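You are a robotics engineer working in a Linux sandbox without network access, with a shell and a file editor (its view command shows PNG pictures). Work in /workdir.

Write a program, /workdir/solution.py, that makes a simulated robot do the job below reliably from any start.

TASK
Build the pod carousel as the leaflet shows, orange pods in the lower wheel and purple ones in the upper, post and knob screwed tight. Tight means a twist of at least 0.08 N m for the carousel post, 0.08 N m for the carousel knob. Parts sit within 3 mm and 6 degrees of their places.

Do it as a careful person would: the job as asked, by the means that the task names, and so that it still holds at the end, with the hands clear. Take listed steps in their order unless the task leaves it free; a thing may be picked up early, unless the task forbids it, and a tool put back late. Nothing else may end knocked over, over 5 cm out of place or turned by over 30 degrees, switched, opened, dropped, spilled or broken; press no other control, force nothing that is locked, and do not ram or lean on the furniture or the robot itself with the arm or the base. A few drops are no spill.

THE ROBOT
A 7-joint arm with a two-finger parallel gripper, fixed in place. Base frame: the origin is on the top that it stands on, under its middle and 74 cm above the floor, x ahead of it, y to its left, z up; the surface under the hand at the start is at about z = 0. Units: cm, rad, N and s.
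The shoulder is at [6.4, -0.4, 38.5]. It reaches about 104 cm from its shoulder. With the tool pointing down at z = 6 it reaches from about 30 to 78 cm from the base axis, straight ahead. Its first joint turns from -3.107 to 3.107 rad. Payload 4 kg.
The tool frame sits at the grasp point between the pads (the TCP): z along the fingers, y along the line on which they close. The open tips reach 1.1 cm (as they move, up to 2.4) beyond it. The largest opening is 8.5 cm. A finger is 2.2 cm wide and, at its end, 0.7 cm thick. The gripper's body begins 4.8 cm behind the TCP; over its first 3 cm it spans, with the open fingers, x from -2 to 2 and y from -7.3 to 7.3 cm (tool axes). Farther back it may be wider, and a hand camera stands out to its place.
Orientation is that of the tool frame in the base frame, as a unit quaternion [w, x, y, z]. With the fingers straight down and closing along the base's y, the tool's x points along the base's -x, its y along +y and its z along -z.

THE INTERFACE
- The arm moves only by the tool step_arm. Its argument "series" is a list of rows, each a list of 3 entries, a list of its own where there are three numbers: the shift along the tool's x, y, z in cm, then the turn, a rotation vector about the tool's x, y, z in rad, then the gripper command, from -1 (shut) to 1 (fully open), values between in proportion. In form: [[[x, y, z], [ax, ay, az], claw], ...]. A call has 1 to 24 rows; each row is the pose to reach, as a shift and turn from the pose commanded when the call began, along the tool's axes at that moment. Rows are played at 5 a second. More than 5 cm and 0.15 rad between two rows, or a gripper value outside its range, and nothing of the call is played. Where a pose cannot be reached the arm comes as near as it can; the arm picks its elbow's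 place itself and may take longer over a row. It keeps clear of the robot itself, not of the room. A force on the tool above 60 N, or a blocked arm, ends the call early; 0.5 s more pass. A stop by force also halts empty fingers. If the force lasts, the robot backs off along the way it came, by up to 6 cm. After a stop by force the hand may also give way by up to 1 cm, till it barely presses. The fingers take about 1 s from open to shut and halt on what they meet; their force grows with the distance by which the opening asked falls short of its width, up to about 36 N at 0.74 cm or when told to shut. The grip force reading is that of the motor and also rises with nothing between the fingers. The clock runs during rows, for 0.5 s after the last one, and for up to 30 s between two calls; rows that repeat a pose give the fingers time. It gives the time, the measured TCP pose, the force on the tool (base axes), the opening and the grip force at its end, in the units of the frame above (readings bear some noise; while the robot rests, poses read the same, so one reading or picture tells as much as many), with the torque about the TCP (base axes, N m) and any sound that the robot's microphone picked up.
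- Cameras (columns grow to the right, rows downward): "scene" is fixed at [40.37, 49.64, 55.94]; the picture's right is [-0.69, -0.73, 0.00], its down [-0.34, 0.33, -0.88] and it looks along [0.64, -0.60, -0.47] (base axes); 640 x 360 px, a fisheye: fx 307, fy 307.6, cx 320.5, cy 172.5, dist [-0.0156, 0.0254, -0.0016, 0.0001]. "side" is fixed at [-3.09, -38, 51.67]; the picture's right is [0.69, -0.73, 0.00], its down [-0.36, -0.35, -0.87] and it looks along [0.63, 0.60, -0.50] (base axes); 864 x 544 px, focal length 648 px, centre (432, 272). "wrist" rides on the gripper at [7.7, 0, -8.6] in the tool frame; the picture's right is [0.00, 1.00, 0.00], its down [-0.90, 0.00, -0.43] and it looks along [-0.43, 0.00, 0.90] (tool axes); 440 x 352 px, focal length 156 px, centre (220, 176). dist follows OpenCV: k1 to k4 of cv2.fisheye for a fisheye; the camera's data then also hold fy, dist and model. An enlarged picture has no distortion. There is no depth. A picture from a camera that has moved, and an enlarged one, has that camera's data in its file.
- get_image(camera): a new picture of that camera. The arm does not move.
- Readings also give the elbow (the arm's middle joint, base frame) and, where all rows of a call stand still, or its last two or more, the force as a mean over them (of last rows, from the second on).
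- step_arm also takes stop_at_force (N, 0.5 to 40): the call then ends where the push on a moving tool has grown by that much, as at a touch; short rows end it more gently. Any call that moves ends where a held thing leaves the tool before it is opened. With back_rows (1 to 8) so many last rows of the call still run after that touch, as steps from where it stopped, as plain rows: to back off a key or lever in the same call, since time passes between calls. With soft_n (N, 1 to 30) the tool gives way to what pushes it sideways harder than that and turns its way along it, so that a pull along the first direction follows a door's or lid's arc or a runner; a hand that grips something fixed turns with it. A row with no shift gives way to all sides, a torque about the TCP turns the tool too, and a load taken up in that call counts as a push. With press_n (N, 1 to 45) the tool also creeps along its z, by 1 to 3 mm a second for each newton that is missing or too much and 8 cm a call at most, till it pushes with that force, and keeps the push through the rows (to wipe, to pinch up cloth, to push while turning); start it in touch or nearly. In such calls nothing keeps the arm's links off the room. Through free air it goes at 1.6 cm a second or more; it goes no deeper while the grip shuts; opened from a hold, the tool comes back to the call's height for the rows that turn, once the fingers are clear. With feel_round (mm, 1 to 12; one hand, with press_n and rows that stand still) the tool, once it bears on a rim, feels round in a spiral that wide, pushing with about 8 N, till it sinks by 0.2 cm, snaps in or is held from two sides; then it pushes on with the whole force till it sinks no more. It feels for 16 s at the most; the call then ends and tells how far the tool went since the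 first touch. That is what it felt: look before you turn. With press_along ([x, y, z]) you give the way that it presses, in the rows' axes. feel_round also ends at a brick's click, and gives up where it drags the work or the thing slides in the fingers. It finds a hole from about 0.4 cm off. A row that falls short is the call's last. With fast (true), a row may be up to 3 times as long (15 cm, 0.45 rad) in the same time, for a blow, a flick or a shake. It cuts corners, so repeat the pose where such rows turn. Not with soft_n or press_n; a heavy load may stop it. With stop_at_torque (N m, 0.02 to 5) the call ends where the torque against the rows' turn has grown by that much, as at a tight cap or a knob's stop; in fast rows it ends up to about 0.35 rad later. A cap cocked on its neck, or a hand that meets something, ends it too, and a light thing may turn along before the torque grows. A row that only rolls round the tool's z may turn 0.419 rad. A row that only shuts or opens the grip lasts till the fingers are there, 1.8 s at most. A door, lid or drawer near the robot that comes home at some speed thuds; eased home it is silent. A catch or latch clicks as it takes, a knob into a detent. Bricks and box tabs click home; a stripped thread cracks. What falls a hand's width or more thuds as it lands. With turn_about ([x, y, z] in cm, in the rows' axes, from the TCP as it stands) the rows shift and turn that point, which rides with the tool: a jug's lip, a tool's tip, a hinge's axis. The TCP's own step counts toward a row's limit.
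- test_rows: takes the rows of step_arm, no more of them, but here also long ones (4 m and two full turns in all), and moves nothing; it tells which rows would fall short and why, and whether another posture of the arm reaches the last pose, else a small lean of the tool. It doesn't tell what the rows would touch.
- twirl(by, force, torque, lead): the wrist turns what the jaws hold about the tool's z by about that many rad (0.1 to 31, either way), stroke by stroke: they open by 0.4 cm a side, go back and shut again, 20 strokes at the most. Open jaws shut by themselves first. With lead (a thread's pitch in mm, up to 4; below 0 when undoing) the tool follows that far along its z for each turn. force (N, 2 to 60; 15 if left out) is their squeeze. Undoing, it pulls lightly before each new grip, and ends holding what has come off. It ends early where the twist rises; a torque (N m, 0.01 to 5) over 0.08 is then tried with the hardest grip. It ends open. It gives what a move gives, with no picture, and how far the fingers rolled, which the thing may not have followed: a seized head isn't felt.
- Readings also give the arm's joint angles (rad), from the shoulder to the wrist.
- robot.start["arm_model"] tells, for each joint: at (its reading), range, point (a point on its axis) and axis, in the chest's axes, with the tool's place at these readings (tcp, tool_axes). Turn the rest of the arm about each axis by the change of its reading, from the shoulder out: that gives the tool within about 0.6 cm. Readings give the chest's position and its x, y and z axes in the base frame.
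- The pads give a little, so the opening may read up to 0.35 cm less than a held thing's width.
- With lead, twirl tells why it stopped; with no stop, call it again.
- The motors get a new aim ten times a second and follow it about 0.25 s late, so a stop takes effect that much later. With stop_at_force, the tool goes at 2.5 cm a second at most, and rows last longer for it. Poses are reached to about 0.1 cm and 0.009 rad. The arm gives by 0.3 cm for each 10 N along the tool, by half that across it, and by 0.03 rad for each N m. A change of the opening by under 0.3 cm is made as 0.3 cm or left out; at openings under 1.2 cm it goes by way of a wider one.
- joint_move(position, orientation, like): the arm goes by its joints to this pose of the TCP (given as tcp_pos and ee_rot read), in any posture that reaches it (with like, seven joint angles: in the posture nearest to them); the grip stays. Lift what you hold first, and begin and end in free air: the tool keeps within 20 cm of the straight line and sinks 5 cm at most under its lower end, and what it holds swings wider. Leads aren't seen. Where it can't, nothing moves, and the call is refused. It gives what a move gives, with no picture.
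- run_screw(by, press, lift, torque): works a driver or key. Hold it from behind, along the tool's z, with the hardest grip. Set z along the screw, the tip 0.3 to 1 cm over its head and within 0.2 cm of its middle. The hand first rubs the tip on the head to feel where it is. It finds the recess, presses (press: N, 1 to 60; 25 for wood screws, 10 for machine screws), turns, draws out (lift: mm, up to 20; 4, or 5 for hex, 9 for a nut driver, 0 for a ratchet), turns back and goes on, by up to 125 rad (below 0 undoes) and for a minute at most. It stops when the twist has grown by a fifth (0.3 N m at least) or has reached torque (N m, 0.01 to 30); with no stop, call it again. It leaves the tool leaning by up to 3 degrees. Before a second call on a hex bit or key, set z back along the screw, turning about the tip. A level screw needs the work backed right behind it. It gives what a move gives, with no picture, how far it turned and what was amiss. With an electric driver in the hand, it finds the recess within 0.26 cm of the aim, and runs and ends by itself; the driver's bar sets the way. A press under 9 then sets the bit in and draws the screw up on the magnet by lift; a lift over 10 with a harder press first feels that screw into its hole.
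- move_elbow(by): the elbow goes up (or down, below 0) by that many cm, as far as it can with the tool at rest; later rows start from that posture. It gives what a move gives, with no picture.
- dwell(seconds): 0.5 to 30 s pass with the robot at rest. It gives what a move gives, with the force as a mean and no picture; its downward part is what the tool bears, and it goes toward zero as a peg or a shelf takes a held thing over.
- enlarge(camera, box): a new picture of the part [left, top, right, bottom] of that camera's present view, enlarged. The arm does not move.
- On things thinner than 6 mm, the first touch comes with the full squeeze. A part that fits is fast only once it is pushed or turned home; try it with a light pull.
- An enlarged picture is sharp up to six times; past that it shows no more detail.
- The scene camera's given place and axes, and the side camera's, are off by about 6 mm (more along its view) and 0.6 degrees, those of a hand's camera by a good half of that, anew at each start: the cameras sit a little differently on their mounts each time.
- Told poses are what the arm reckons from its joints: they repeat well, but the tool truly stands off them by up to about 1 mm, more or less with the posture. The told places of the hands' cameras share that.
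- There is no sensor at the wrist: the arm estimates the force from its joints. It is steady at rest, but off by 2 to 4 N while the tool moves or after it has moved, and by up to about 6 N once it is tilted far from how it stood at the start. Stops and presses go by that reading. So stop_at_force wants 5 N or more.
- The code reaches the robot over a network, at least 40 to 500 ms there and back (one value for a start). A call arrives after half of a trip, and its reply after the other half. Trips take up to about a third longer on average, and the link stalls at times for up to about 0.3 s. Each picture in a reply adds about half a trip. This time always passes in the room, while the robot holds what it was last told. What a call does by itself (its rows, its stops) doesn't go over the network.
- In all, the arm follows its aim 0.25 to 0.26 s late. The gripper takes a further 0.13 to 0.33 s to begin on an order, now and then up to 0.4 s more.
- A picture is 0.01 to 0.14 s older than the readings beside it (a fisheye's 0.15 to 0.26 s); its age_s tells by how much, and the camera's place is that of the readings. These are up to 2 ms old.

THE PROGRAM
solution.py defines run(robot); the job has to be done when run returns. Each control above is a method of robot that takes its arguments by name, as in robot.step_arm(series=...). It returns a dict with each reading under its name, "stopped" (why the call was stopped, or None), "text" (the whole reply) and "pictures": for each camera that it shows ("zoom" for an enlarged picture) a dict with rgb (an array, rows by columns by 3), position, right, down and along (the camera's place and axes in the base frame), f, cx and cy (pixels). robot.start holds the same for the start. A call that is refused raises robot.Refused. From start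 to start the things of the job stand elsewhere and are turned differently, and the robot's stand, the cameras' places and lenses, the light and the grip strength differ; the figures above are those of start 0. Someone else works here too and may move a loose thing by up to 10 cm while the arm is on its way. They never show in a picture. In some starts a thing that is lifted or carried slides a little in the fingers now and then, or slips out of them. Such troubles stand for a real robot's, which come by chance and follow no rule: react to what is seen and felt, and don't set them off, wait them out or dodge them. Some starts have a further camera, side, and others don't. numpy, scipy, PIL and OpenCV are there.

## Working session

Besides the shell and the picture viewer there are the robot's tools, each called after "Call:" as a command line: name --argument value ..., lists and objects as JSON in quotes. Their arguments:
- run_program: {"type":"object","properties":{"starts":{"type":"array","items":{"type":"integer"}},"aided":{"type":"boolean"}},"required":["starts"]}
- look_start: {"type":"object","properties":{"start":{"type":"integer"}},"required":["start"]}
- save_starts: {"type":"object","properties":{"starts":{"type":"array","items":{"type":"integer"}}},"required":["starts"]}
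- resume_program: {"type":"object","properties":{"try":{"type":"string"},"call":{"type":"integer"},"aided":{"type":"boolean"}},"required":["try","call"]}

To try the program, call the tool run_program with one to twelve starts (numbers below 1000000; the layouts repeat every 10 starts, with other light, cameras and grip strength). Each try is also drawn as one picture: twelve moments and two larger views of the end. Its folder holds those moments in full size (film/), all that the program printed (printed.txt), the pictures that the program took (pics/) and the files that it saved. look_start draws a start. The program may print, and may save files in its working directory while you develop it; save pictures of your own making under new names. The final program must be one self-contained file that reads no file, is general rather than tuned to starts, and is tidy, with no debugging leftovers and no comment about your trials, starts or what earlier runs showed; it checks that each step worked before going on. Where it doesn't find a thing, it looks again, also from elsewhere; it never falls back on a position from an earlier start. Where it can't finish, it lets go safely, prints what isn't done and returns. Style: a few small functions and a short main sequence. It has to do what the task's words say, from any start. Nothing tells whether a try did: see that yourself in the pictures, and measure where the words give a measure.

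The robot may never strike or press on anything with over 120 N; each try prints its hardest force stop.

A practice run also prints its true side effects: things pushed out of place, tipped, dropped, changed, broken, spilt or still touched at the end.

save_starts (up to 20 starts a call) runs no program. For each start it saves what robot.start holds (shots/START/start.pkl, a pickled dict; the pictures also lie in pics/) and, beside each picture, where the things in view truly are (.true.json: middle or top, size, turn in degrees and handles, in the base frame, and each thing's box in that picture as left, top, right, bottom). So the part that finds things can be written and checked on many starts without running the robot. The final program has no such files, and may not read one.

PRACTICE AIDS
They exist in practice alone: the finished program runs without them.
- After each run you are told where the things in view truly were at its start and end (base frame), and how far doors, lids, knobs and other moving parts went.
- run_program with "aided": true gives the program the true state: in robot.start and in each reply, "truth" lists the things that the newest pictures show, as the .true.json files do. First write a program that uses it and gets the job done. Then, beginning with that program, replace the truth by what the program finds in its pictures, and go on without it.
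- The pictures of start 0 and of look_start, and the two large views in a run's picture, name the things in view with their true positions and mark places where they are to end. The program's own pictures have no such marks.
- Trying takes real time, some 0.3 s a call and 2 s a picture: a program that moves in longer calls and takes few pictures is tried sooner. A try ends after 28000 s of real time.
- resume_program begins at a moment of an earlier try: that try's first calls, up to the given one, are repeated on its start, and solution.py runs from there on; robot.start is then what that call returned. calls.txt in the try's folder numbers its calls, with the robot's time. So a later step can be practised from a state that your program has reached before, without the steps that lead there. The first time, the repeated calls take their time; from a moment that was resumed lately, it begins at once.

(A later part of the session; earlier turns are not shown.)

View /workdir/runs/024_start136/film.png

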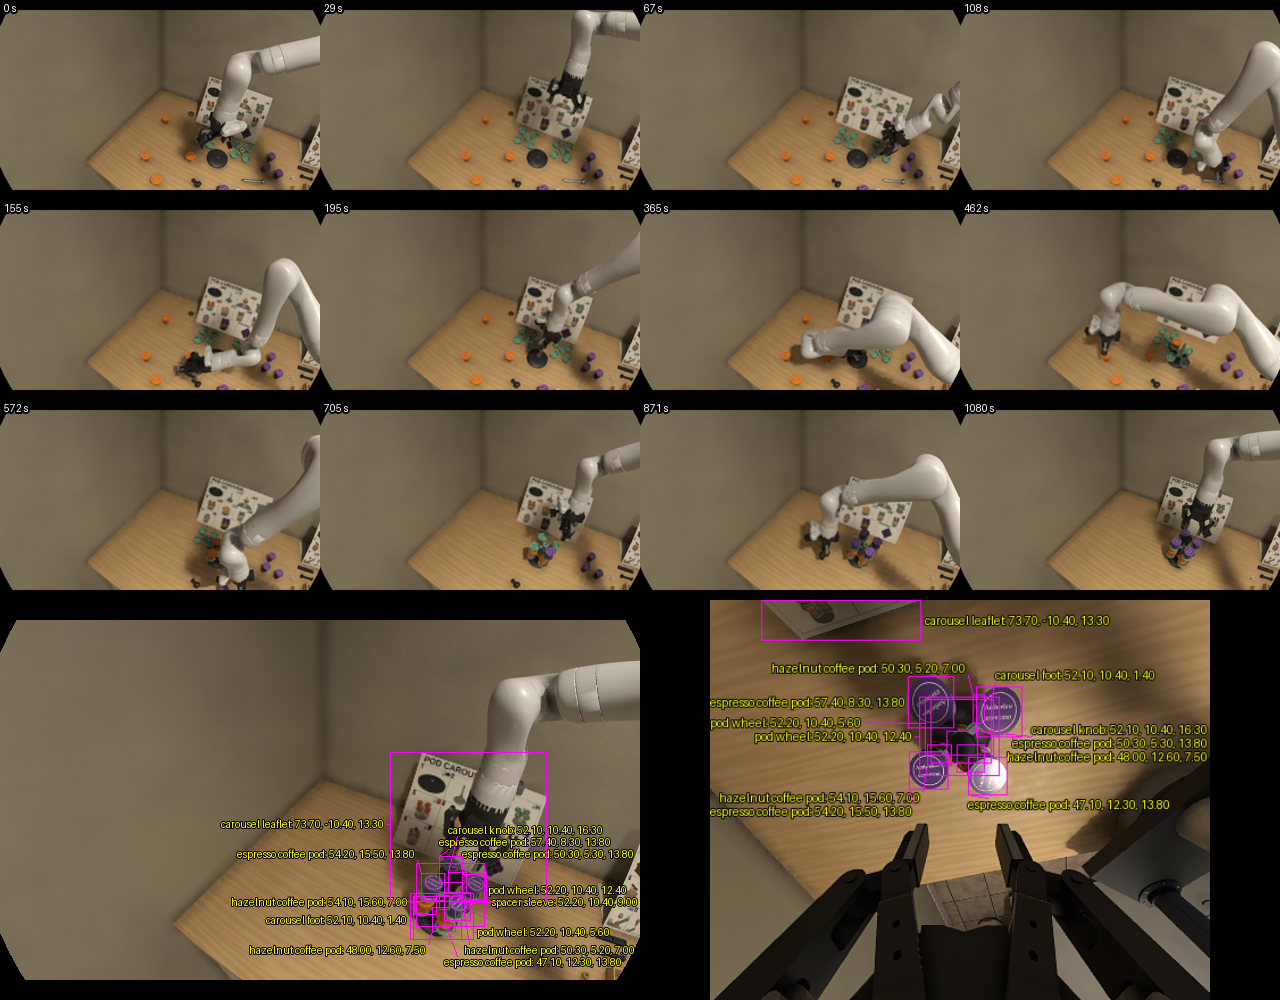

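```bash
cd /workdir && ls runs/024_start136 runs/024_start136/film && ls runs/024_start136/pics | wc -l && cat runs/024_start136/printed.txt && sed -n 1,480p runs/024_start136/calls.txt | cut -c1-110 | head -20
```

```text
runs/024_start136:
calls.txt
film
film.png
pics
printed.txt
solution.py

runs/024_start136/film:
00_0s.png
01_29s.png
02_67s.png
03_108s.png
04_155s.png
05_195s.png
06_365s.png
07_462s.png
08_572s.png
09_705s.png
10_871s.png
11_1080s.png
256
1 1.6 s step_arm
2 3.7 s joint_move
3 3.8 s get_image
4 9.2 s joint_move
5 9.3 s get_image
6 14.7 s joint_move
7 14.7 s get_image
8 20.1 s joint_move
9 20.2 s get_image
10 22.9 s joint_move
11 23.0 s enlarge
12 24.2 s joint_move
13 24.3 s enlarge
14 24.4 s enlarge
15 28.9 s joint_move
16 29.0 s enlarge
17 29.1 s enlarge
18 33.6 s joint_move
19 33.7 s enlarge
20 33.9 s enlarge
```

```bash
cd /workdir && sed -n 1180,1710p solution.py
```

```text
def pods_in(wheel, stack):
    return [thing for thing in stack if thing.shape in PODS and abs(thing.pose[2, 3] - wheel.pose[2, 3]) < 1]


def cups_of(wheel):
    return wheel.pose @ shift(CUPS + 0.35 * Z)


def fit_carousel(view, stack, others):
    """Fits the place of the carousel and the turn of each wheel; returns how well they match."""
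    fit(view, stack, [0.3, 0.3, 0, 0, 0, 0.06], others)
    for wheel in (thing for thing in stack if thing.shape is WHEEL):
        tier = [wheel] + pods_in(wheel, stack)
        rest = others + [thing for thing in stack if thing not in tier]
        if visible_edges(view, tier, rest)[2] > 0.3:
            fit(view, tier, [0, 0, 0, 0, 0, 0.06], rest)
    return fit(view, stack, [0.05, 0.05, 0, 0, 0, 0], others)


def apart(things, others):
    return max(norm(thing.middle - other.middle) for thing, other in zip(things, others))


def carousel_in_place(arm):
    """Whether the carousel, seen from where the hand is, stands as it is believed to."""
    stack, view = arm.room.stack, arm.zoom(arm.room.stack)
    seen = [Thing(thing.shape, thing.pose) for thing in stack]
    before, after = match(view, stack, arm.load), fit_carousel(view, seen, arm.load)
    return after > 0.33 and (apart(seen, stack) < 0.25 or after < before + 0.05)


def trace_carousel(view, stack, others):
    """The stack, moved to the place and turn nearby at which it matches the view best."""
    steps, found = box(range(-13, 14), range(-13, 14), [0]), []
    for angle in range(-40, 50, 10) if any(thing.shape is WHEEL for thing in stack) else [0]:
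        turned = shift(stack[0].middle) @ turn(Z, angle * DEG) @ shift(-stack[0].middle)
        points, normals, _ = visible_edges(view, [Thing(thing.shape, turned @ thing.pose) for thing in stack], others)
        if len(points) > 20:
            fine, rough = (view.edge(view.project(points + steps[:, None]), normals, blur).mean(1) for blur in (2.0, 8.0))
            for step in steps[np.argsort(0.5 * rough - fine)[:3]]:
                seen = [Thing(thing.shape, shift(step) @ turned @ thing.pose) for thing in stack]
                found.append((fit(view, seen, [0.4, 0.4, 0, 0, 0, 0.06], others), seen))
    return max(found, key=lambda option: option[0])[1] if found else stack


def locate_carousel(arm, eyes):
    """Goes to look down on the carousel and corrects its place; returns the view."""
    stack = seen = arm.room.stack
    for attempt in range(4):
        if arm.look_at(seen[0].point(12 if len(stack) > 1 else 2), eyes, (30, 36) if attempt else (21, 26, 32)):
            seen = trace_carousel(arm.picture(), stack, arm.load) if attempt else stack
            seen, view = [Thing(thing.shape, thing.pose) for thing in seen], arm.zoom(seen)
            if fit_carousel(view, seen, arm.load) > 0.37:
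                stack[:] = seen
                return view
    raise Retry('the carousel was not seen')


def shows(view, part, stack):
    """Whether the view shows a part in its place on the carousel; a pod's place in its cup is corrected."""
    others = [thing for thing in stack if norm(thing.middle - part.middle) > 0.5 or thing.shape is not part.shape]
    seen = Thing(part.shape, part.pose)
    score = fit(view, [seen], [0.08, 0.08, 0, 0, 0, 0], others)
    if score > 0.5 and part.shape in PODS and norm(seen.middle - part.middle) < 0.35:
        part.pose = seen.pose
    return score > 0.41


def inspect(arm):
    """Looks whether the last parts are on the carousel, from up to three sides, and strikes out those that are not."""
    room, eyes = arm.room, []
    wheels = [k for k, thing in enumerate(room.stack) if thing.shape is WHEEL]
    doubtful = {len(room.stack) - 1, *range(wheels[-1] + 1 if wheels else 99, len(room.stack))} - {0}
    for _ in range(3):
        view = locate_carousel(arm, eyes)
        doubtful = {k for k in doubtful if not shows(view, room.stack[k], room.stack)}
        if not doubtful:
            return
    for k in sorted(doubtful, reverse=True):
        room.note_fall(room.stack.pop(k))
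    raise Retry('a part is missing from the carousel')


def look_after(arm, part):
    """Looks where a part has fallen: on the table, and on the carousel if that was under it."""
    room = arm.room
    look_round(arm, part.middle * [1, 1, 0], part.shape)
    if norm((part.middle - room.stack[0].middle)[:2]) < 9 + part.shape.radius:
        locate_carousel(arm, [])
        if part.shape is still_to_do(room.stack)[0]:
            seats = carousel_seats(room.stack, part.shape)
            landed = Thing(part.shape, seats.poses[norm(place_of(seats.poses - part.pose), axis=1).argmin()], 0.5)
            if norm((landed.middle - part.middle)[:2]) < 1.5 and shows(arm.zoom([landed], 3), landed, room.stack):
                (room.loose if seats.screwed else room.stack).append(landed)
        inspect(arm)


# ---------------------------------------------------------------- planning holds and places

SPINS = np.arange(0, 360, 15) * DEG
HOVER, LIFT, CLEAR = 7.0, 2.5, 1.5
POST_TOP = 14.95


def tips_level(tools, width):
    return carry(tools, box((-1.1, 1.1), (-width / 2 - 1.15, width / 2 + 1.15), [tip(width)]))[..., 2].min(1)


def grasps(part, fine=False):
    """The tool poses that close across the part, with the finger tips just clear of what lies under them."""
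    axis, (height, width) = part.pose[:3, 2], part.grip
    if part.lying:
        yaws, rolls = heading(axis) + np.array([0, np.pi]), np.arange(-24, 25, 12) * DEG
        heights = (3.5, 6, 9) if part.shape is POST else [height]
    else:
        step = 90 if part.shape is WHEEL else 5 if fine else 15
        yaws, rolls, heights = heading(part.pose[:3, 0]) + np.arange(45, 405, step) * DEG, [0], [height]
    yaw, roll, lean, height = box(yaws, rolls, np.arange(-60, 71, 5 if fine else 10) * DEG, heights).T
    tools = shift(place_of(part.pose @ up(height))) @ turn(Z, yaw) @ turn(X, roll) @ pointing(0, lean) @ up(1.1 - tip(width))
    rise = np.maximum(0, (1.05 if part.shape is WHEEL else 0.2) - tips_level(tools, width))
    return (up(rise) @ tools)[rise < 1.1 * (np.cos(lean) + abs(np.sin(lean))) - 0.3]


def hold_of(tool, part):
    """The part's pose in the hand. A round part counts as turned about its axis until it is square to the fingers."""
    hold = inv(tool) @ part.pose
    return hold if part.shape is WHEEL else hold @ turn(Z, -np.arctan2(hold[1, 0], hold[1, 1]))


def rate(relief, tools, opening, rise):
    """The cost of working at these tool poses and of rising from them."""
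    cost = strain(tools, rise) + 1.5 * (1 + tools[:, 2, 2]) + 0.5 * np.maximum(-tools[:, 2, 0], 0) + 25 * abs(tools[:, 2, 1])
    some = np.isfinite(cost)
    cost[some] += relief.crowding(carry(tools[some], hand_points(round(opening, 1))))
    return cost


def awkwardness(relief, part, slant=np.pi):
    """The least cost of taking a part with the hand at most so far off its axis."""
    tools = grasps(part)
    tools = tools[tools[:, :3, 2] @ part.pose[:3, 2] <= -np.cos(slant)]
    return rate(relief, tools, part.grip[1] + 0.9, HOVER).min()


@dataclass
class Seats:
    """Poses at which a part may be put down, their costs, and the length of the straight way down to them."""
    poses: np.ndarray
    costs: np.ndarray
    run_in: float
    screwed: bool = False

    def best(self, relief, shape, hold, effort=None):
        """The least cost, and its seat, for a part that has this pose in the hand."""
        if self.screwed and (hold[2, 2] > -np.cos(2 * DEG) or norm(hold[:2, 3]) > 0.25):
            return np.inf, None
        tools = self.poses @ inv(hold)
        cost = self.costs + rate(relief, tools, shape.grip[1] + 0.8, max(self.run_in + CLEAR, 5))
        if effort:
            cost += effort(up(self.run_in + CLEAR) @ tools)
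        return cost.min(), self.poses[cost.argmin()]


def carousel_seats(stack, shape):
    """Where the next part goes."""
    wheels = [thing for thing in stack if thing.shape is WHEEL]
    if shape in PODS:
        pods = pods_in(wheels[-1], stack)
        cups = [cup for cup in cups_of(wheels[-1]) if all(norm(place_of(cup - pod.pose)) > 3 for pod in pods)]
        poses = np.concatenate([cup @ turn(Z, SPINS) for cup in cups])
        return Seats(poses, np.zeros(len(poses)), 1.3)
    spins = heading(wheels[0].pose[:3, 0]) + SPINS[::6] if shape is WHEEL and wheels else SPINS
    level = sum({FOOT: 1.85, POST: 1.4}.get(thing.shape, thing.shape.height) for thing in stack if thing.shape not in PODS)
    level, top = {POST: (level, FOOT.height), KNOB: (POST_TOP - 1, POST_TOP)}.get(shape, (level, POST_TOP))
    return Seats(shift(place_of(stack[0].pose)) @ up(level) @ turn(Z, spins), 0 * spins, top - level, shape in THREADS)


def table_seats(room, part, tilt):
    """Bare places where the part can be put down, with the cost of taking it up again in a better hold."""
    shape, foot = part.shape, room.stack[0]
    relief = room.relief(part, [Thing(CAROUSEL, foot.pose)])
    spare = room.clearings() - (7 if tilt and shape is POST else shape.radius)
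    cost = (0.015 * norm(GROUND - part.middle, axis=1) + 0.3 * np.maximum(7 - spare, 0) + 99 * (spare < 1.5)
            + 0.15 * np.maximum(abs(norm(GROUND - SHOULDER * X, axis=1) - 53) - 7, 0)
            + 0.3 * np.maximum(20 - norm(GROUND - foot.middle, axis=1), 0)
            + 0.3 * np.maximum(25 - distances(relief.at(GROUND, 3) < 20), 0)
            + 0.25 * np.maximum(15 - distances(~room.floor), 0))
    poses, costs = [], []
    for _ in range(7):
        k = cost.argmin()
        for yaw in heading(GROUND[k]) + np.array([90, 130, -90, -130] if tilt else [0]) * DEG:
            seat = resting(shape, tilt, yaw, GROUND[k])
            spins = SPINS[::12 if tilt else 2]
            poses += list(seat.pose @ turn(Z, spins))
            costs += len(spins) * [cost[k] + awkwardness(relief, seat, (2 if shape in THREADS and not tilt else 63) * DEG)]
        cost[norm(GROUND - GROUND[k], axis=1) < 9] = 99
    return Seats(np.array(poses), np.array(costs), 1.0)


def ways_on(room, part):
    """Where a part can go once it is held, each with the cost of the detour: to its place, or to be taken afresh."""
    if part.shape is still_to_do(room.stack)[0]:
        yield 0, carousel_seats(room.stack, part.shape)
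    yield 8, table_seats(room, part, 0)
    for tilt in part.shape.rests:
        if tilt % 180:
            yield 18, table_seats(room, part, tilt)


@dataclass
class Plan:
    """Where the tool comes down, where it grips, and how far it is open."""
    entry: np.ndarray
    tool: np.ndarray
    opening: float


def plan_grasp(arm, part, limit):
    """How to take the part, if possible so that it can go straight to its place."""
    room, shape, tools = arm.room, part.shape, grasps(part, limit > 10)
    relief, cleared = room.relief(), room.relief(part)
    openings = part.grip[1] + np.array([1.6, 0.9])
    costs = np.array([rate(relief, tools, opening, HOVER) for opening in openings]) + [[0], [0.7]]
    costs[costs >= limit] = np.inf
    costs += arm.effort(up(HOVER) @ tools) + 0.1 * norm(place_of(tools) - part.middle, axis=1)
    total = np.full(costs.shape, np.inf)
    for detour, seats in ways_on(room, part):
        known = {}
        for k in np.flatnonzero(costs.min(0) + detour < total.min()):
            hold = hold_of(tools[k], part)
            key = tuple(hold[:3, 2:].round(1).ravel() + 0)
            if key not in known:
                known[key] = seats.best(cleared, shape, hold)[0]
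            total[:, k] = np.minimum(total[:, k], costs[:, k] + detour + known[key])
        if total.min() < costs.min() + detour + 8:
            break
    width, k = np.unravel_index(total.argmin(), total.shape)
    return Plan(tools[k], tools[k], openings[width]) if np.isfinite(total.min()) else None


def plan_pull(arm, part):
    """How to draw out a part that cannot be taken from above: the hand reaches in along the table and comes back with it."""
    room, width, relief = arm.room, part.grip[1], arm.room.relief(part)
    leans = np.array([-20, -8, 8, 20, 35, 50, 65]) * DEG
    yaw, lean, level, depth, length = box(SPINS, leans, (0.2, 1.6), (0, 0.8, 1.5), (5, 9, 14)).T
    outward = -np.sign(lean)[:, None] * turn(Z, yaw)[:, :3, 0]
    tools = shift(part.middle + depth[:, None] * outward) @ pointing(yaw, lean) @ up(1.1 - tip(width))
    tools, backs = up(np.maximum(0, level - tips_level(tools, width))) @ tools, length[:, None] * outward
    opening = min(np.ptp(np.vstack(part.pieces), axis=0)[:2].max() + 1, 8)
    cost = strain(tools, 0) + level + 2 * depth + 15 / length
    cost[(level >= part.middle[2]) | (depth > 0.35 * width)] = np.inf
    cost += 2 * np.maximum(6 - room.clearings()[KDTree(GROUND).query(part.middle + backs)[1]], 0)
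    for share in (0, 0.25, 0.5, 0.75):
        some = np.isfinite(cost)
        points = carry((shift(share * backs) @ tools)[some], hand_points(round(opening, 1)))
        cost[some] += relief.crowding(points + 99 * Z * relief.sheltered(points)[..., None]) / 2
    entries, some = shift(backs) @ tools, np.isfinite(cost)
    if some.any():
        cost[some] += rate(room.relief(), entries[some], opening, HOVER) + arm.effort(up(HOVER) @ entries[some])
    k = cost.argmin()
    return Plan(entries[k], tools[k], opening) if np.isfinite(cost[k]) else None


def in_the_way(room):
    """A part to move before its time, if any: one that the carousel will hem in, or one that hems in the next part."""
    foot, (due, *later) = room.stack[0], still_to_do(room.stack)
    now, then = room.relief(), room.relief(also=[Thing(CAROUSEL, foot.pose)])
    for part in room.loose:
        if part.shape in later and part.shape is not BEARING and norm(part.middle - foot.middle) < 25:
            if awkwardness(now, part) + 10 < min(awkwardness(then, part), 25):
                return part
    parts = [part for part in room.loose if part.shape is due]
    if not any(np.isfinite(awkwardness(now, part)) for part in parts):
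        for part, other in product(parts, room.loose):
            if other is not part and np.isfinite(awkwardness(now, other) + awkwardness(room.relief(other), part)):
                return other


# ---------------------------------------------------------------- handling

THREADS = {POST: (1.25, 17), KNOB: (1.0, 25)}   # the pitch in mm, and the least turn that brings the part home
TIGHT = 0.15
NUDGES = np.array([(0, 0), (0, 0), (1, 0), (-1, 0), (0, 1), (0, -1), (2, 0), (-2, 0)]) @ [0.17 * X, 0.17 * Y]


def approach(arm, shape, part):
    """Brings the hand over the part, or any of this shape; returns it, just seen, and the plan to take it."""
    seen, eyes = None, []
    for _ in range(8):
        part = part or search(arm, shape)
        hemmed_in = np.isinf(awkwardness(arm.room.relief(), part)) and (len(eyes) > 2 or not part.askew)
        plan = hemmed_in and plan_pull(arm, part) or plan_grasp(arm, part, 6 * 2 ** len(eyes))
        if plan and seen and close(arm.aim, up(HOVER) @ plan.entry):
            return part, plan
        if plan:
            arm.travel(up(HOVER) @ plan.entry)
            arm.grip(plan.opening)
        seen = plan and confirm(arm, part)
        part = seen or examine(arm, part, eyes)
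    raise Retry(f'found no hold on the {shape.name}')


def clasp(arm, part):
    """Shuts the fingers on the part, on a pod only as far as it takes; tells whether they hold it as they should."""
    for opening in (4.5, 4.1) if part.shape in PODS else [0]:
        arm.grip(opening)
        if arm.squeeze > 10:
            return -0.45 < arm.opening - part.grip[1] < 0.3
    return False


def pull_out(arm, part, plan):
    """Draws the part along the table to where the hand came down, and lets go of it."""
    arm.failed.append(arm.aim)
    if arm.line(plan.entry, 10):
        arm.line(plan.tool, 10)
        clasp(arm, part)
        arm.line(plan.entry, 20)
    arm.grip(plan.opening)
    arm.line(up(HOVER) @ arm.aim)
    arm.room.loose.remove(part)
    arm.room.note_fall(Thing(part.shape, plan.entry @ inv(plan.tool) @ part.pose))


def take(arm, part, plan):
    """Lifts the part off the table."""
    tool = plan.tool
    force = 7 if arm.room.relief().to_leaflet(carry(tool, arm.body())).min() > 0 else 15
    arm.line(up(HOVER - 3) @ tool, force)
    if not ((arm.line(tool, force) or close(arm.pose, tool, 0.45)) and clasp(arm, part)):
        arm.grip(plan.opening)
        arm.line(up(HOVER) @ tool)
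        arm.failed.append(up(HOVER) @ tool)
        raise Retry(f'the fingers missed the {part.shape.name}')
    arm.room.loose.remove(part)
    arm.held, arm.setbacks = Thing(part.shape, hold_of(arm.pose, part)), 0
    arm.held.pose = shift(-arm.held.middle * Y) @ arm.held.pose
    arm.line(up(LIFT) @ tool)


def bring(arm, seats):
    """Carries the held part over the best of the seats; returns that, and whether the part was there already."""
    cost, seat = seats.best(arm.room.relief(), arm.held.shape, arm.held.pose, arm.effort)
    if not np.isfinite(cost):
        raise Retry(f'no way to put the {arm.held.shape.name} down')
    goal = up(seats.run_in + CLEAR) @ seat @ inv(arm.held.pose)
    there = close(arm.aim, goal)
    arm.carry_to(goal)
    return seat, there


def lower(arm, seat, gap, force):
    """Lowers the held part until it is gap over its seat or touches; returns the height that is left."""
    tool = seat @ inv(arm.held.pose)
    if arm.load[0].pose[2, 3] < seat[2, 3] + 1 or arm.line(up(0.7) @ tool, force, 0.3):
        arm.line(up(gap) @ tool, 6, 0.15)
    return arm.load[0].pose[2, 3] - seat[2, 3]


def release(arm, rise):
    shape, arm.held = arm.held.shape, None
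    arm.grip(shape.grip[1] + 0.8)
    arm.line(up(rise) @ arm.aim)


def set_aside(arm, seats):
    """Puts the held part down on the table."""
    for attempt in range(4):
        seat, there = bring(arm, seats)
        if attempt and there:
            break
        arm.check_hold()
    part = Thing(arm.held.shape, seat, 0.5)
    lower(arm, seat, -1.0, 7)
    release(arm, HOVER)
    arm.room.upset.add(part.shape)
    arm.room.loose.append(part)


def insert(arm, seats, seat, nudge):
    """Lowers the held part into its seat, aiming off by a nudge; if it does not go in, lifts it out again."""
    shape, above = arm.held.shape, arm.aim
    aimed = shift(turn(Z, heading(np.cross(Z, above[:3, 1])))[:3, :3] @ nudge) @ seat
    arm.line(up(seats.run_in + 0.4) @ aimed @ inv(arm.held.pose))
    gap, force, enough = (0.1, 7, 0.5) if shape in PODS else (0.1, 7, 0.8) if seats.screwed else (-0.3, 12, 0.35)
    left = lower(arm, aimed, gap, force)
    if enough < left < seats.run_in - 1.15:
        left = lower(arm, shift(place_of(arm.load[0].pose - aimed) * [1, 1, 0]) @ aimed, gap, force)
    seated = (0.25 if seats.screwed else -1) < left <= enough
    if not seated:
        arm.line(up(seats.run_in + CLEAR - left) @ arm.aim)
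    return seated


def screw(arm):
    """Turns the held part down its thread until it is tight."""
    shape, arm.held = arm.held.shape, None
    (pitch, least), rolled = THREADS[shape], 0
    for _ in range(7):
        reply = arm.robot.twirl(by=31, force=20, torque=TIGHT, lead=pitch)
        arm.finish(reply, arm.aim)
        rolled += reply['fingers rolled']
        tight = 'rose to the torque' in reply['text']
        if tight and (rolled > least or reply['fingers rolled'] < 0.5):
            break
    arm.aim = arm.pose
    arm.grip(shape.grip[1] + 1.6)
    arm.line(up(HOVER) @ arm.aim)
    if not (tight and rolled > least):
        raise GiveUp(f'the {shape.name} could not be screwed tight')


def mount(arm):
    """Puts the held part in its place on the carousel."""
    shape, stack, nudges, checked, steady = arm.held.shape, arm.room.stack, iter(NUDGES), False, False
    for _ in range(len(NUDGES) + 4):
        seats = carousel_seats(stack, shape)
        seat, there = bring(arm, seats)
        if checked and there and insert(arm, seats, seat, next(nudges, NUDGES[0])):
            break
        arm.check_hold()
        if steady or carousel_in_place(arm):
            checked, steady = True, False
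        else:
            before = stack.copy()
            locate_carousel(arm, [])
            checked, steady = False, apart(stack, before) < 0.2
    else:
        put_down(arm)
        raise Retry(f'the {shape.name} did not go into place')
    if seats.screwed:
        screw(arm)
    else:
        release(arm, max(seats.run_in + CLEAR, 5))
    stack.append(Thing(shape, seat))


def best_way(arm, ways):
    """The cheapest of the ways on for the held part."""
    relief, options = arm.room.relief(), []
    for detour, seats in ways:
        options.append((detour + seats.best(relief, arm.held.shape, arm.held.pose)[0], detour, seats))
        if options[-1][0] < detour + 8:
            break
    return min(options, key=lambda option: option[:2])[1:]


def put_down(arm):
    set_aside(arm, best_way(arm, [way for way in ways_on(arm.room, arm.load[0]) if way[0]])[1])


def let_down(arm):
    """Lowers the held part until it touches the table, however it may sit in the fingers, and lets go of it."""
    shape = arm.held.shape
    spots = place_of(table_seats(arm.room, arm.load[0], 0).poses[::12]) * [1, 1, 0] + (tip(arm.opening) + 0.3) * Z
    tools = (shift(spots)[:, None] @ pointing(SPINS, 0)).reshape(-1, 4, 4)
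    rise = 2 + max(shape.height, 2 * shape.radius)
    tool = tools[(rate(arm.room.relief(), tools, 8.5, rise) + arm.effort(up(rise) @ tools)).argmin()]
    with suppress(Retry):
        arm.travel(up(rise) @ tool)
    if arm.held:
        arm.line(up(tool[2, 3] - arm.aim[2, 3]) @ arm.aim, 7, 0.4)
        arm.room.note_fall(arm.load[0])
        release(arm, rise)


def advance(arm, shape):
    """Fetches a part and mounts it or, where the hold or the time does not suit that, puts it down to be taken afresh."""
    if arm.held:
        arm.setbacks += 1
        if arm.setbacks > 3:
            return let_down(arm)
        arm.check_hold()
    elif arm.room.fallen:
        return look_after(arm, arm.room.fallen.pop())
    else:
        early = in_the_way(arm.room)
        part, plan = approach(arm, early.shape if early else shape, early)
        arm.grip(plan.opening)
        if not close(plan.entry, plan.tool):
            return pull_out(arm, part, plan)
        take(arm, part, plan)
    detour, seats = best_way(arm, ways_on(arm.room, arm.load[0]))
    if detour:
        set_aside(arm, seats)
    else:
        mount(arm)
        inspect(arm)


# ---------------------------------------------------------------- the job

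ORDER = [FOOT, POST, BEARING, WHEEL] + 4 * [ORANGE] + [SLEEVE, WHEEL] + 4 * [PURPLE] + [KNOB]


def still_to_do(stack):
    shapes = ORDER.copy()
    for thing in stack:
        shapes.remove(thing.shape)
    return shapes


def build(arm):
    tries = Counter()
    while shapes := still_to_do(arm.room.stack):
        tries[len(shapes)] += 1
        if tries[len(shapes)] > 24:
            raise GiveUp(f'the {shapes[0].name} could not be mounted')
        try:
            advance(arm, shapes[0]) if arm.surveyed else survey(arm)
        except Retry as trouble:
            print('Trying again:', trouble)


def stand_clear(arm):
    """Puts down whatever is still held and lifts the hand away."""
    for way in (put_down, let_down):
        with suppress(Retry):
            if arm.held:
                way(arm)
    arm.line(lifted(arm.aim, 30))


def run(robot):
    arm = Arm(robot, Room([], None))
    try:
        build(arm)
    except GiveUp as trouble:
        print(f'Not finished: {trouble}. Not mounted:', ', '.join(shape.name for shape in still_to_do(arm.room.stack)))
    stand_clear(arm)
```

```bash
cd /workdir && cat v.py && sed -n 130,300p runs/024_start136/calls.txt | tr '\n' ';' | cut -c1-5000; echo; ls runs/024_start136/pics | grep png | tr '\n' ' '
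```

```text
"""v.py RUN cols w pic pic...  -> tmp/a.png, pictures with the last/best fit drawn"""
exec(open('/workdir/dv.py').read())
BY={s.name:s for s in SHAPES}
import json
def load(run):
    d=glob.glob(f'/workdir/runs/{run}*')[0]; R=pickle.load(open(d+'/views.pkl','rb'))
    F=sorted([f for f in glob.glob(d+'/pics/*.png') if not os.path.basename(f).startswith('000')],key=lambda f:int(os.path.basename(f).split('_')[0]))
    F=[f for f in F if 'wrist' in f or 'zoom' in f]
    for r,f in zip(R,F[len(F)-len(R):]): r['file']=f
    return {r['pic']:r for r in R}
def view_of(r):
    P=json.load(open(r['file'][:-4]+'.json')); P['rgb']=cv2.imread(r['file'])[:,:,::-1].copy()
    v=View(P,r['tool'],r['opening']); v.told=r['told']; v.camera=r['camera']; v.rgb=P['rgb']; v.truth=r['truth']; return v
def things(L): return [Thing(BY[n],p) for n,p in L]
if __name__=='__main__':
    R=load(sys.argv[1]); ims=[]
    for a in sys.argv[4:]:
        r=R[int(a.rstrip('nb'))]; v=view_of(r); T=[]; m=0
        if r['fits'] and not a.endswith('n'):
            m,L,_=max(r['fits'],key=lambda f:f[0]) if a.endswith('b') else r['fits'][-1]; T=things(L)
        im=overlay(v,T,k=2); cv2.putText(im,f'{a} m{m:.2f}',(5,40),0,1.4,(0,255,255),3); ims.append(im)
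    mont(ims,'/workdir/tmp/a.png',int(sys.argv[2]),int(sys.argv[3]))
130 379.6 s joint_move;131 380.6 s step_arm;132 381.6 s step_arm;133 381.7 s get_image;134 382.1 s enlarge;135 384.4 s step_arm;136 386.6 s step_arm;137 388.2 s step_arm;138 389.0 s step_arm;139 390.9 s step_arm;140 392.7 s joint_move;141 394.5 s joint_move;142 395.3 s step_arm;143 395.4 s enlarge;144 398.1 s enlarge;145 399.6 s enlarge;146 400.8 s step_arm;147 406.1 s step_arm;148 408.9 s step_arm;149 411.3 s step_arm;150 412.7 s step_arm;151 414.2 s step_arm;152 415.5 s joint_move;153 415.6 s enlarge;154 422.4 s joint_move;155 427.6 s joint_move;156 429.2 s step_arm;157 429.3 s get_image;158 429.6 s enlarge;159 431.9 s step_arm;160 434.1 s step_arm;161 435.9 s step_arm;162 436.9 s step_arm;163 438.4 s step_arm;164 441.3 s joint_move;165 444.3 s joint_move;166 445.1 s step_arm;167 445.2 s enlarge;168 446.4 s enlarge;169 447.6 s step_arm;170 449.0 s step_arm;171 450.6 s step_arm;172 451.8 s step_arm;173 452.8 s step_arm;174 454.2 s joint_move;175 454.3 s enlarge;176 462.0 s joint_move;177 463.4 s step_arm;178 463.5 s get_image;179 465.4 s enlarge;180 467.6 s step_arm;181 469.8 s step_arm;182 471.6 s step_arm;183 472.6 s step_arm;184 473.9 s step_arm;185 476.0 s joint_move;186 477.8 s joint_move;187 479.8 s joint_move;188 480.6 s step_arm;189 480.7 s enlarge;190 482.5 s enlarge;191 483.6 s step_arm;192 485.1 s step_arm;193 486.6 s step_arm;194 488.0 s step_arm;195 489.0 s step_arm;196 490.7 s joint_move;197 490.8 s enlarge;198 494.7 s joint_move;199 496.1 s step_arm;200 496.2 s get_image;201 497.6 s enlarge;202 499.5 s joint_move;203 499.6 s get_image;204 500.6 s enlarge;205 503.0 s step_arm;206 505.2 s step_arm;207 506.6 s step_arm;208 507.4 s step_arm;209 509.3 s step_arm;210 511.3 s joint_move;211 513.1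 s joint_move;212 513.2 s enlarge;213 519.8 s step_arm;214 519.9 s enlarge;215 521.9 s enlarge;216 523.2 s step_arm;217 524.6 s step_arm;218 526.0 s step_arm;219 527.3 s step_arm;220 528.5 s step_arm;221 530.0 s joint_move;222 530.1 s enlarge;223 533.3 s joint_move;224 534.7 s step_arm;225 534.8 s get_image;226 536.6 s enlarge;227 539.2 s step_arm;228 541.4 s step_arm;229 542.8 s step_arm;230 543.5 s step_arm;231 545.3 s step_arm;232 548.0 s joint_move;233 550.7 s joint_move;234 550.8 s enlarge;235 557.1 s step_arm;236 557.2 s enlarge;237 559.4 s enlarge;238 560.8 s step_arm;239 562.1 s step_arm;240 563.5 s step_arm;241 564.9 s step_arm;242 566.7 s step_arm;243 568.3 s joint_move;244 568.4 s enlarge;245 571.5 s joint_move;246 572.9 s step_arm;247 573.0 s get_image;248 574.2 s enlarge;249 576.4 s step_arm;250 578.6 s step_arm;251 580.4 s step_arm;252 581.2 s step_arm;253 583.1 s joint_move;254 585.2 s joint_move;255 586.7 s step_arm;256 588.5 s joint_move;257 589.3 s step_arm;258 589.4 s enlarge;259 591.0 s enlarge;260 592.4 s step_arm;261 594.8 s step_arm;262 596.1 s step_arm;263 596.9 s step_arm;264 597.0 s enlarge;265 598.4 s enlarge;266 600.4 s step_arm;267 602.8 s step_arm;268 604.1 s step_arm;269 605.7 s step_arm;270 605.8 s enlarge;271 607.3 s enlarge;272 608.6 s step_arm;273 614.0 s step_arm;274 615.2 s step_arm;275 617.4 s step_arm;276 618.8 s step_arm;277 620.2 s step_arm;278 622.2 s joint_move;279 622.3 s enlarge;280 626.3 s joint_move;281 627.7 s step_arm;282 627.8 s get_image;283 630.5 s enlarge;284 632.8 s step_arm;285 635.8 s step_arm;286 637.5 s step_arm;287 638.3 s step_arm;288 640.3 s step_arm;289 642.1 s joint_move;290 643.8 s joint_move;291 644.5 s step_arm;292 644.6 s enlarge;293 647.3 s enlarge;294 649.5 s enlarge;295 650.7 s step_arm;296 652.4 s joint_move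;297 652.5 s enlarge;298 654.7 s joint_move;299 656.5 s joint_move;300 657.3 s step_arm;

000_scene.png 000_side.png 000_wrist.png 003_wrist.png 006_wrist.png 009_wrist.png 012_wrist.png 014_zoom.png 016_zoom.png 017_zoom.png 020_zoom.png 021_zoom.png 023_zoom.png 024_zoom.png 027_zoom.png 028_zoom.png 030_zoom.png 031_zoom.png 034_zoom.png 036_zoom.png 039_zoom.png 043_zoom.png 047_zoom.png 049_zoom.png 052_zoom.png 055_zoom.png 061_wrist.png 062_zoom.png 073_zoom.png 074_zoom.png 077_zoom.png 078_zoom.png 091_wrist.png 092_zoom.png 101_zoom.png 103_zoom.png 104_zoom.png 116_zoom.png 118_wrist.png 119_zoom.png 121_wrist.png 122_zoom.png 129_wrist.png 130_zoom.png 139_zoom.png 144_zoom.png 145_zoom.png 154_zoom.png 158_wrist.png 159_zoom.png 169_zoom.png 170_zoom.png 171_zoom.png 180_zoom.png 184_wrist.png 185_zoom.png 195_zoom.png 196_zoom.png 203_zoom.png 207_wrist.png 208_zoom.png 218_zoom.png 219_zoom.png 227_zoom.png 230_wrist.png 231_zoom.png 233_wrist.png 234_zoom.png 243_zoom.png 245_zoom.png 246_zoom.png 253_zoom.png 256_wrist.png 257_zoom.png 266_zoom.png 268_zoom.png 269_zoom.png 276_zoom.png 280_wrist.png 281_zoom.png 291_zoom.png 292_zoom.png 297_zoom.png 298_zoom.png 304_zoom.png 305_zoom.png 313_zoom.png 316_wrist.png 317_zoom.png 327_zoom.png 328_zoom.png 329_zoom.png 332_zoom.png 336_zoom.png 337_zoom.png 338_zoom.png 346_zoom.png 350_wrist.png 351_zoom.png 359_zoom.png 360_zoom.png 367_zoom.png 371_wrist.png 372_zoom.png 381_zoom.png 382_zoom.png 389_zoom.png 394_wrist.png 395_zoom.png 404_zoom.png 406_zoom.png 407_zoom.png 414_zoom.png 420_wrist.png 421_zoom.png 430_zoom.png 432_zoom.png 433_zoom.png 440_zoom.png 445_wrist.png 446_zoom.png 455_zoom.png 457_zoom.png 465_wrist.png 466_zoom.png 476_zoom.png 477_zoom.png 490_zoom.png 
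```

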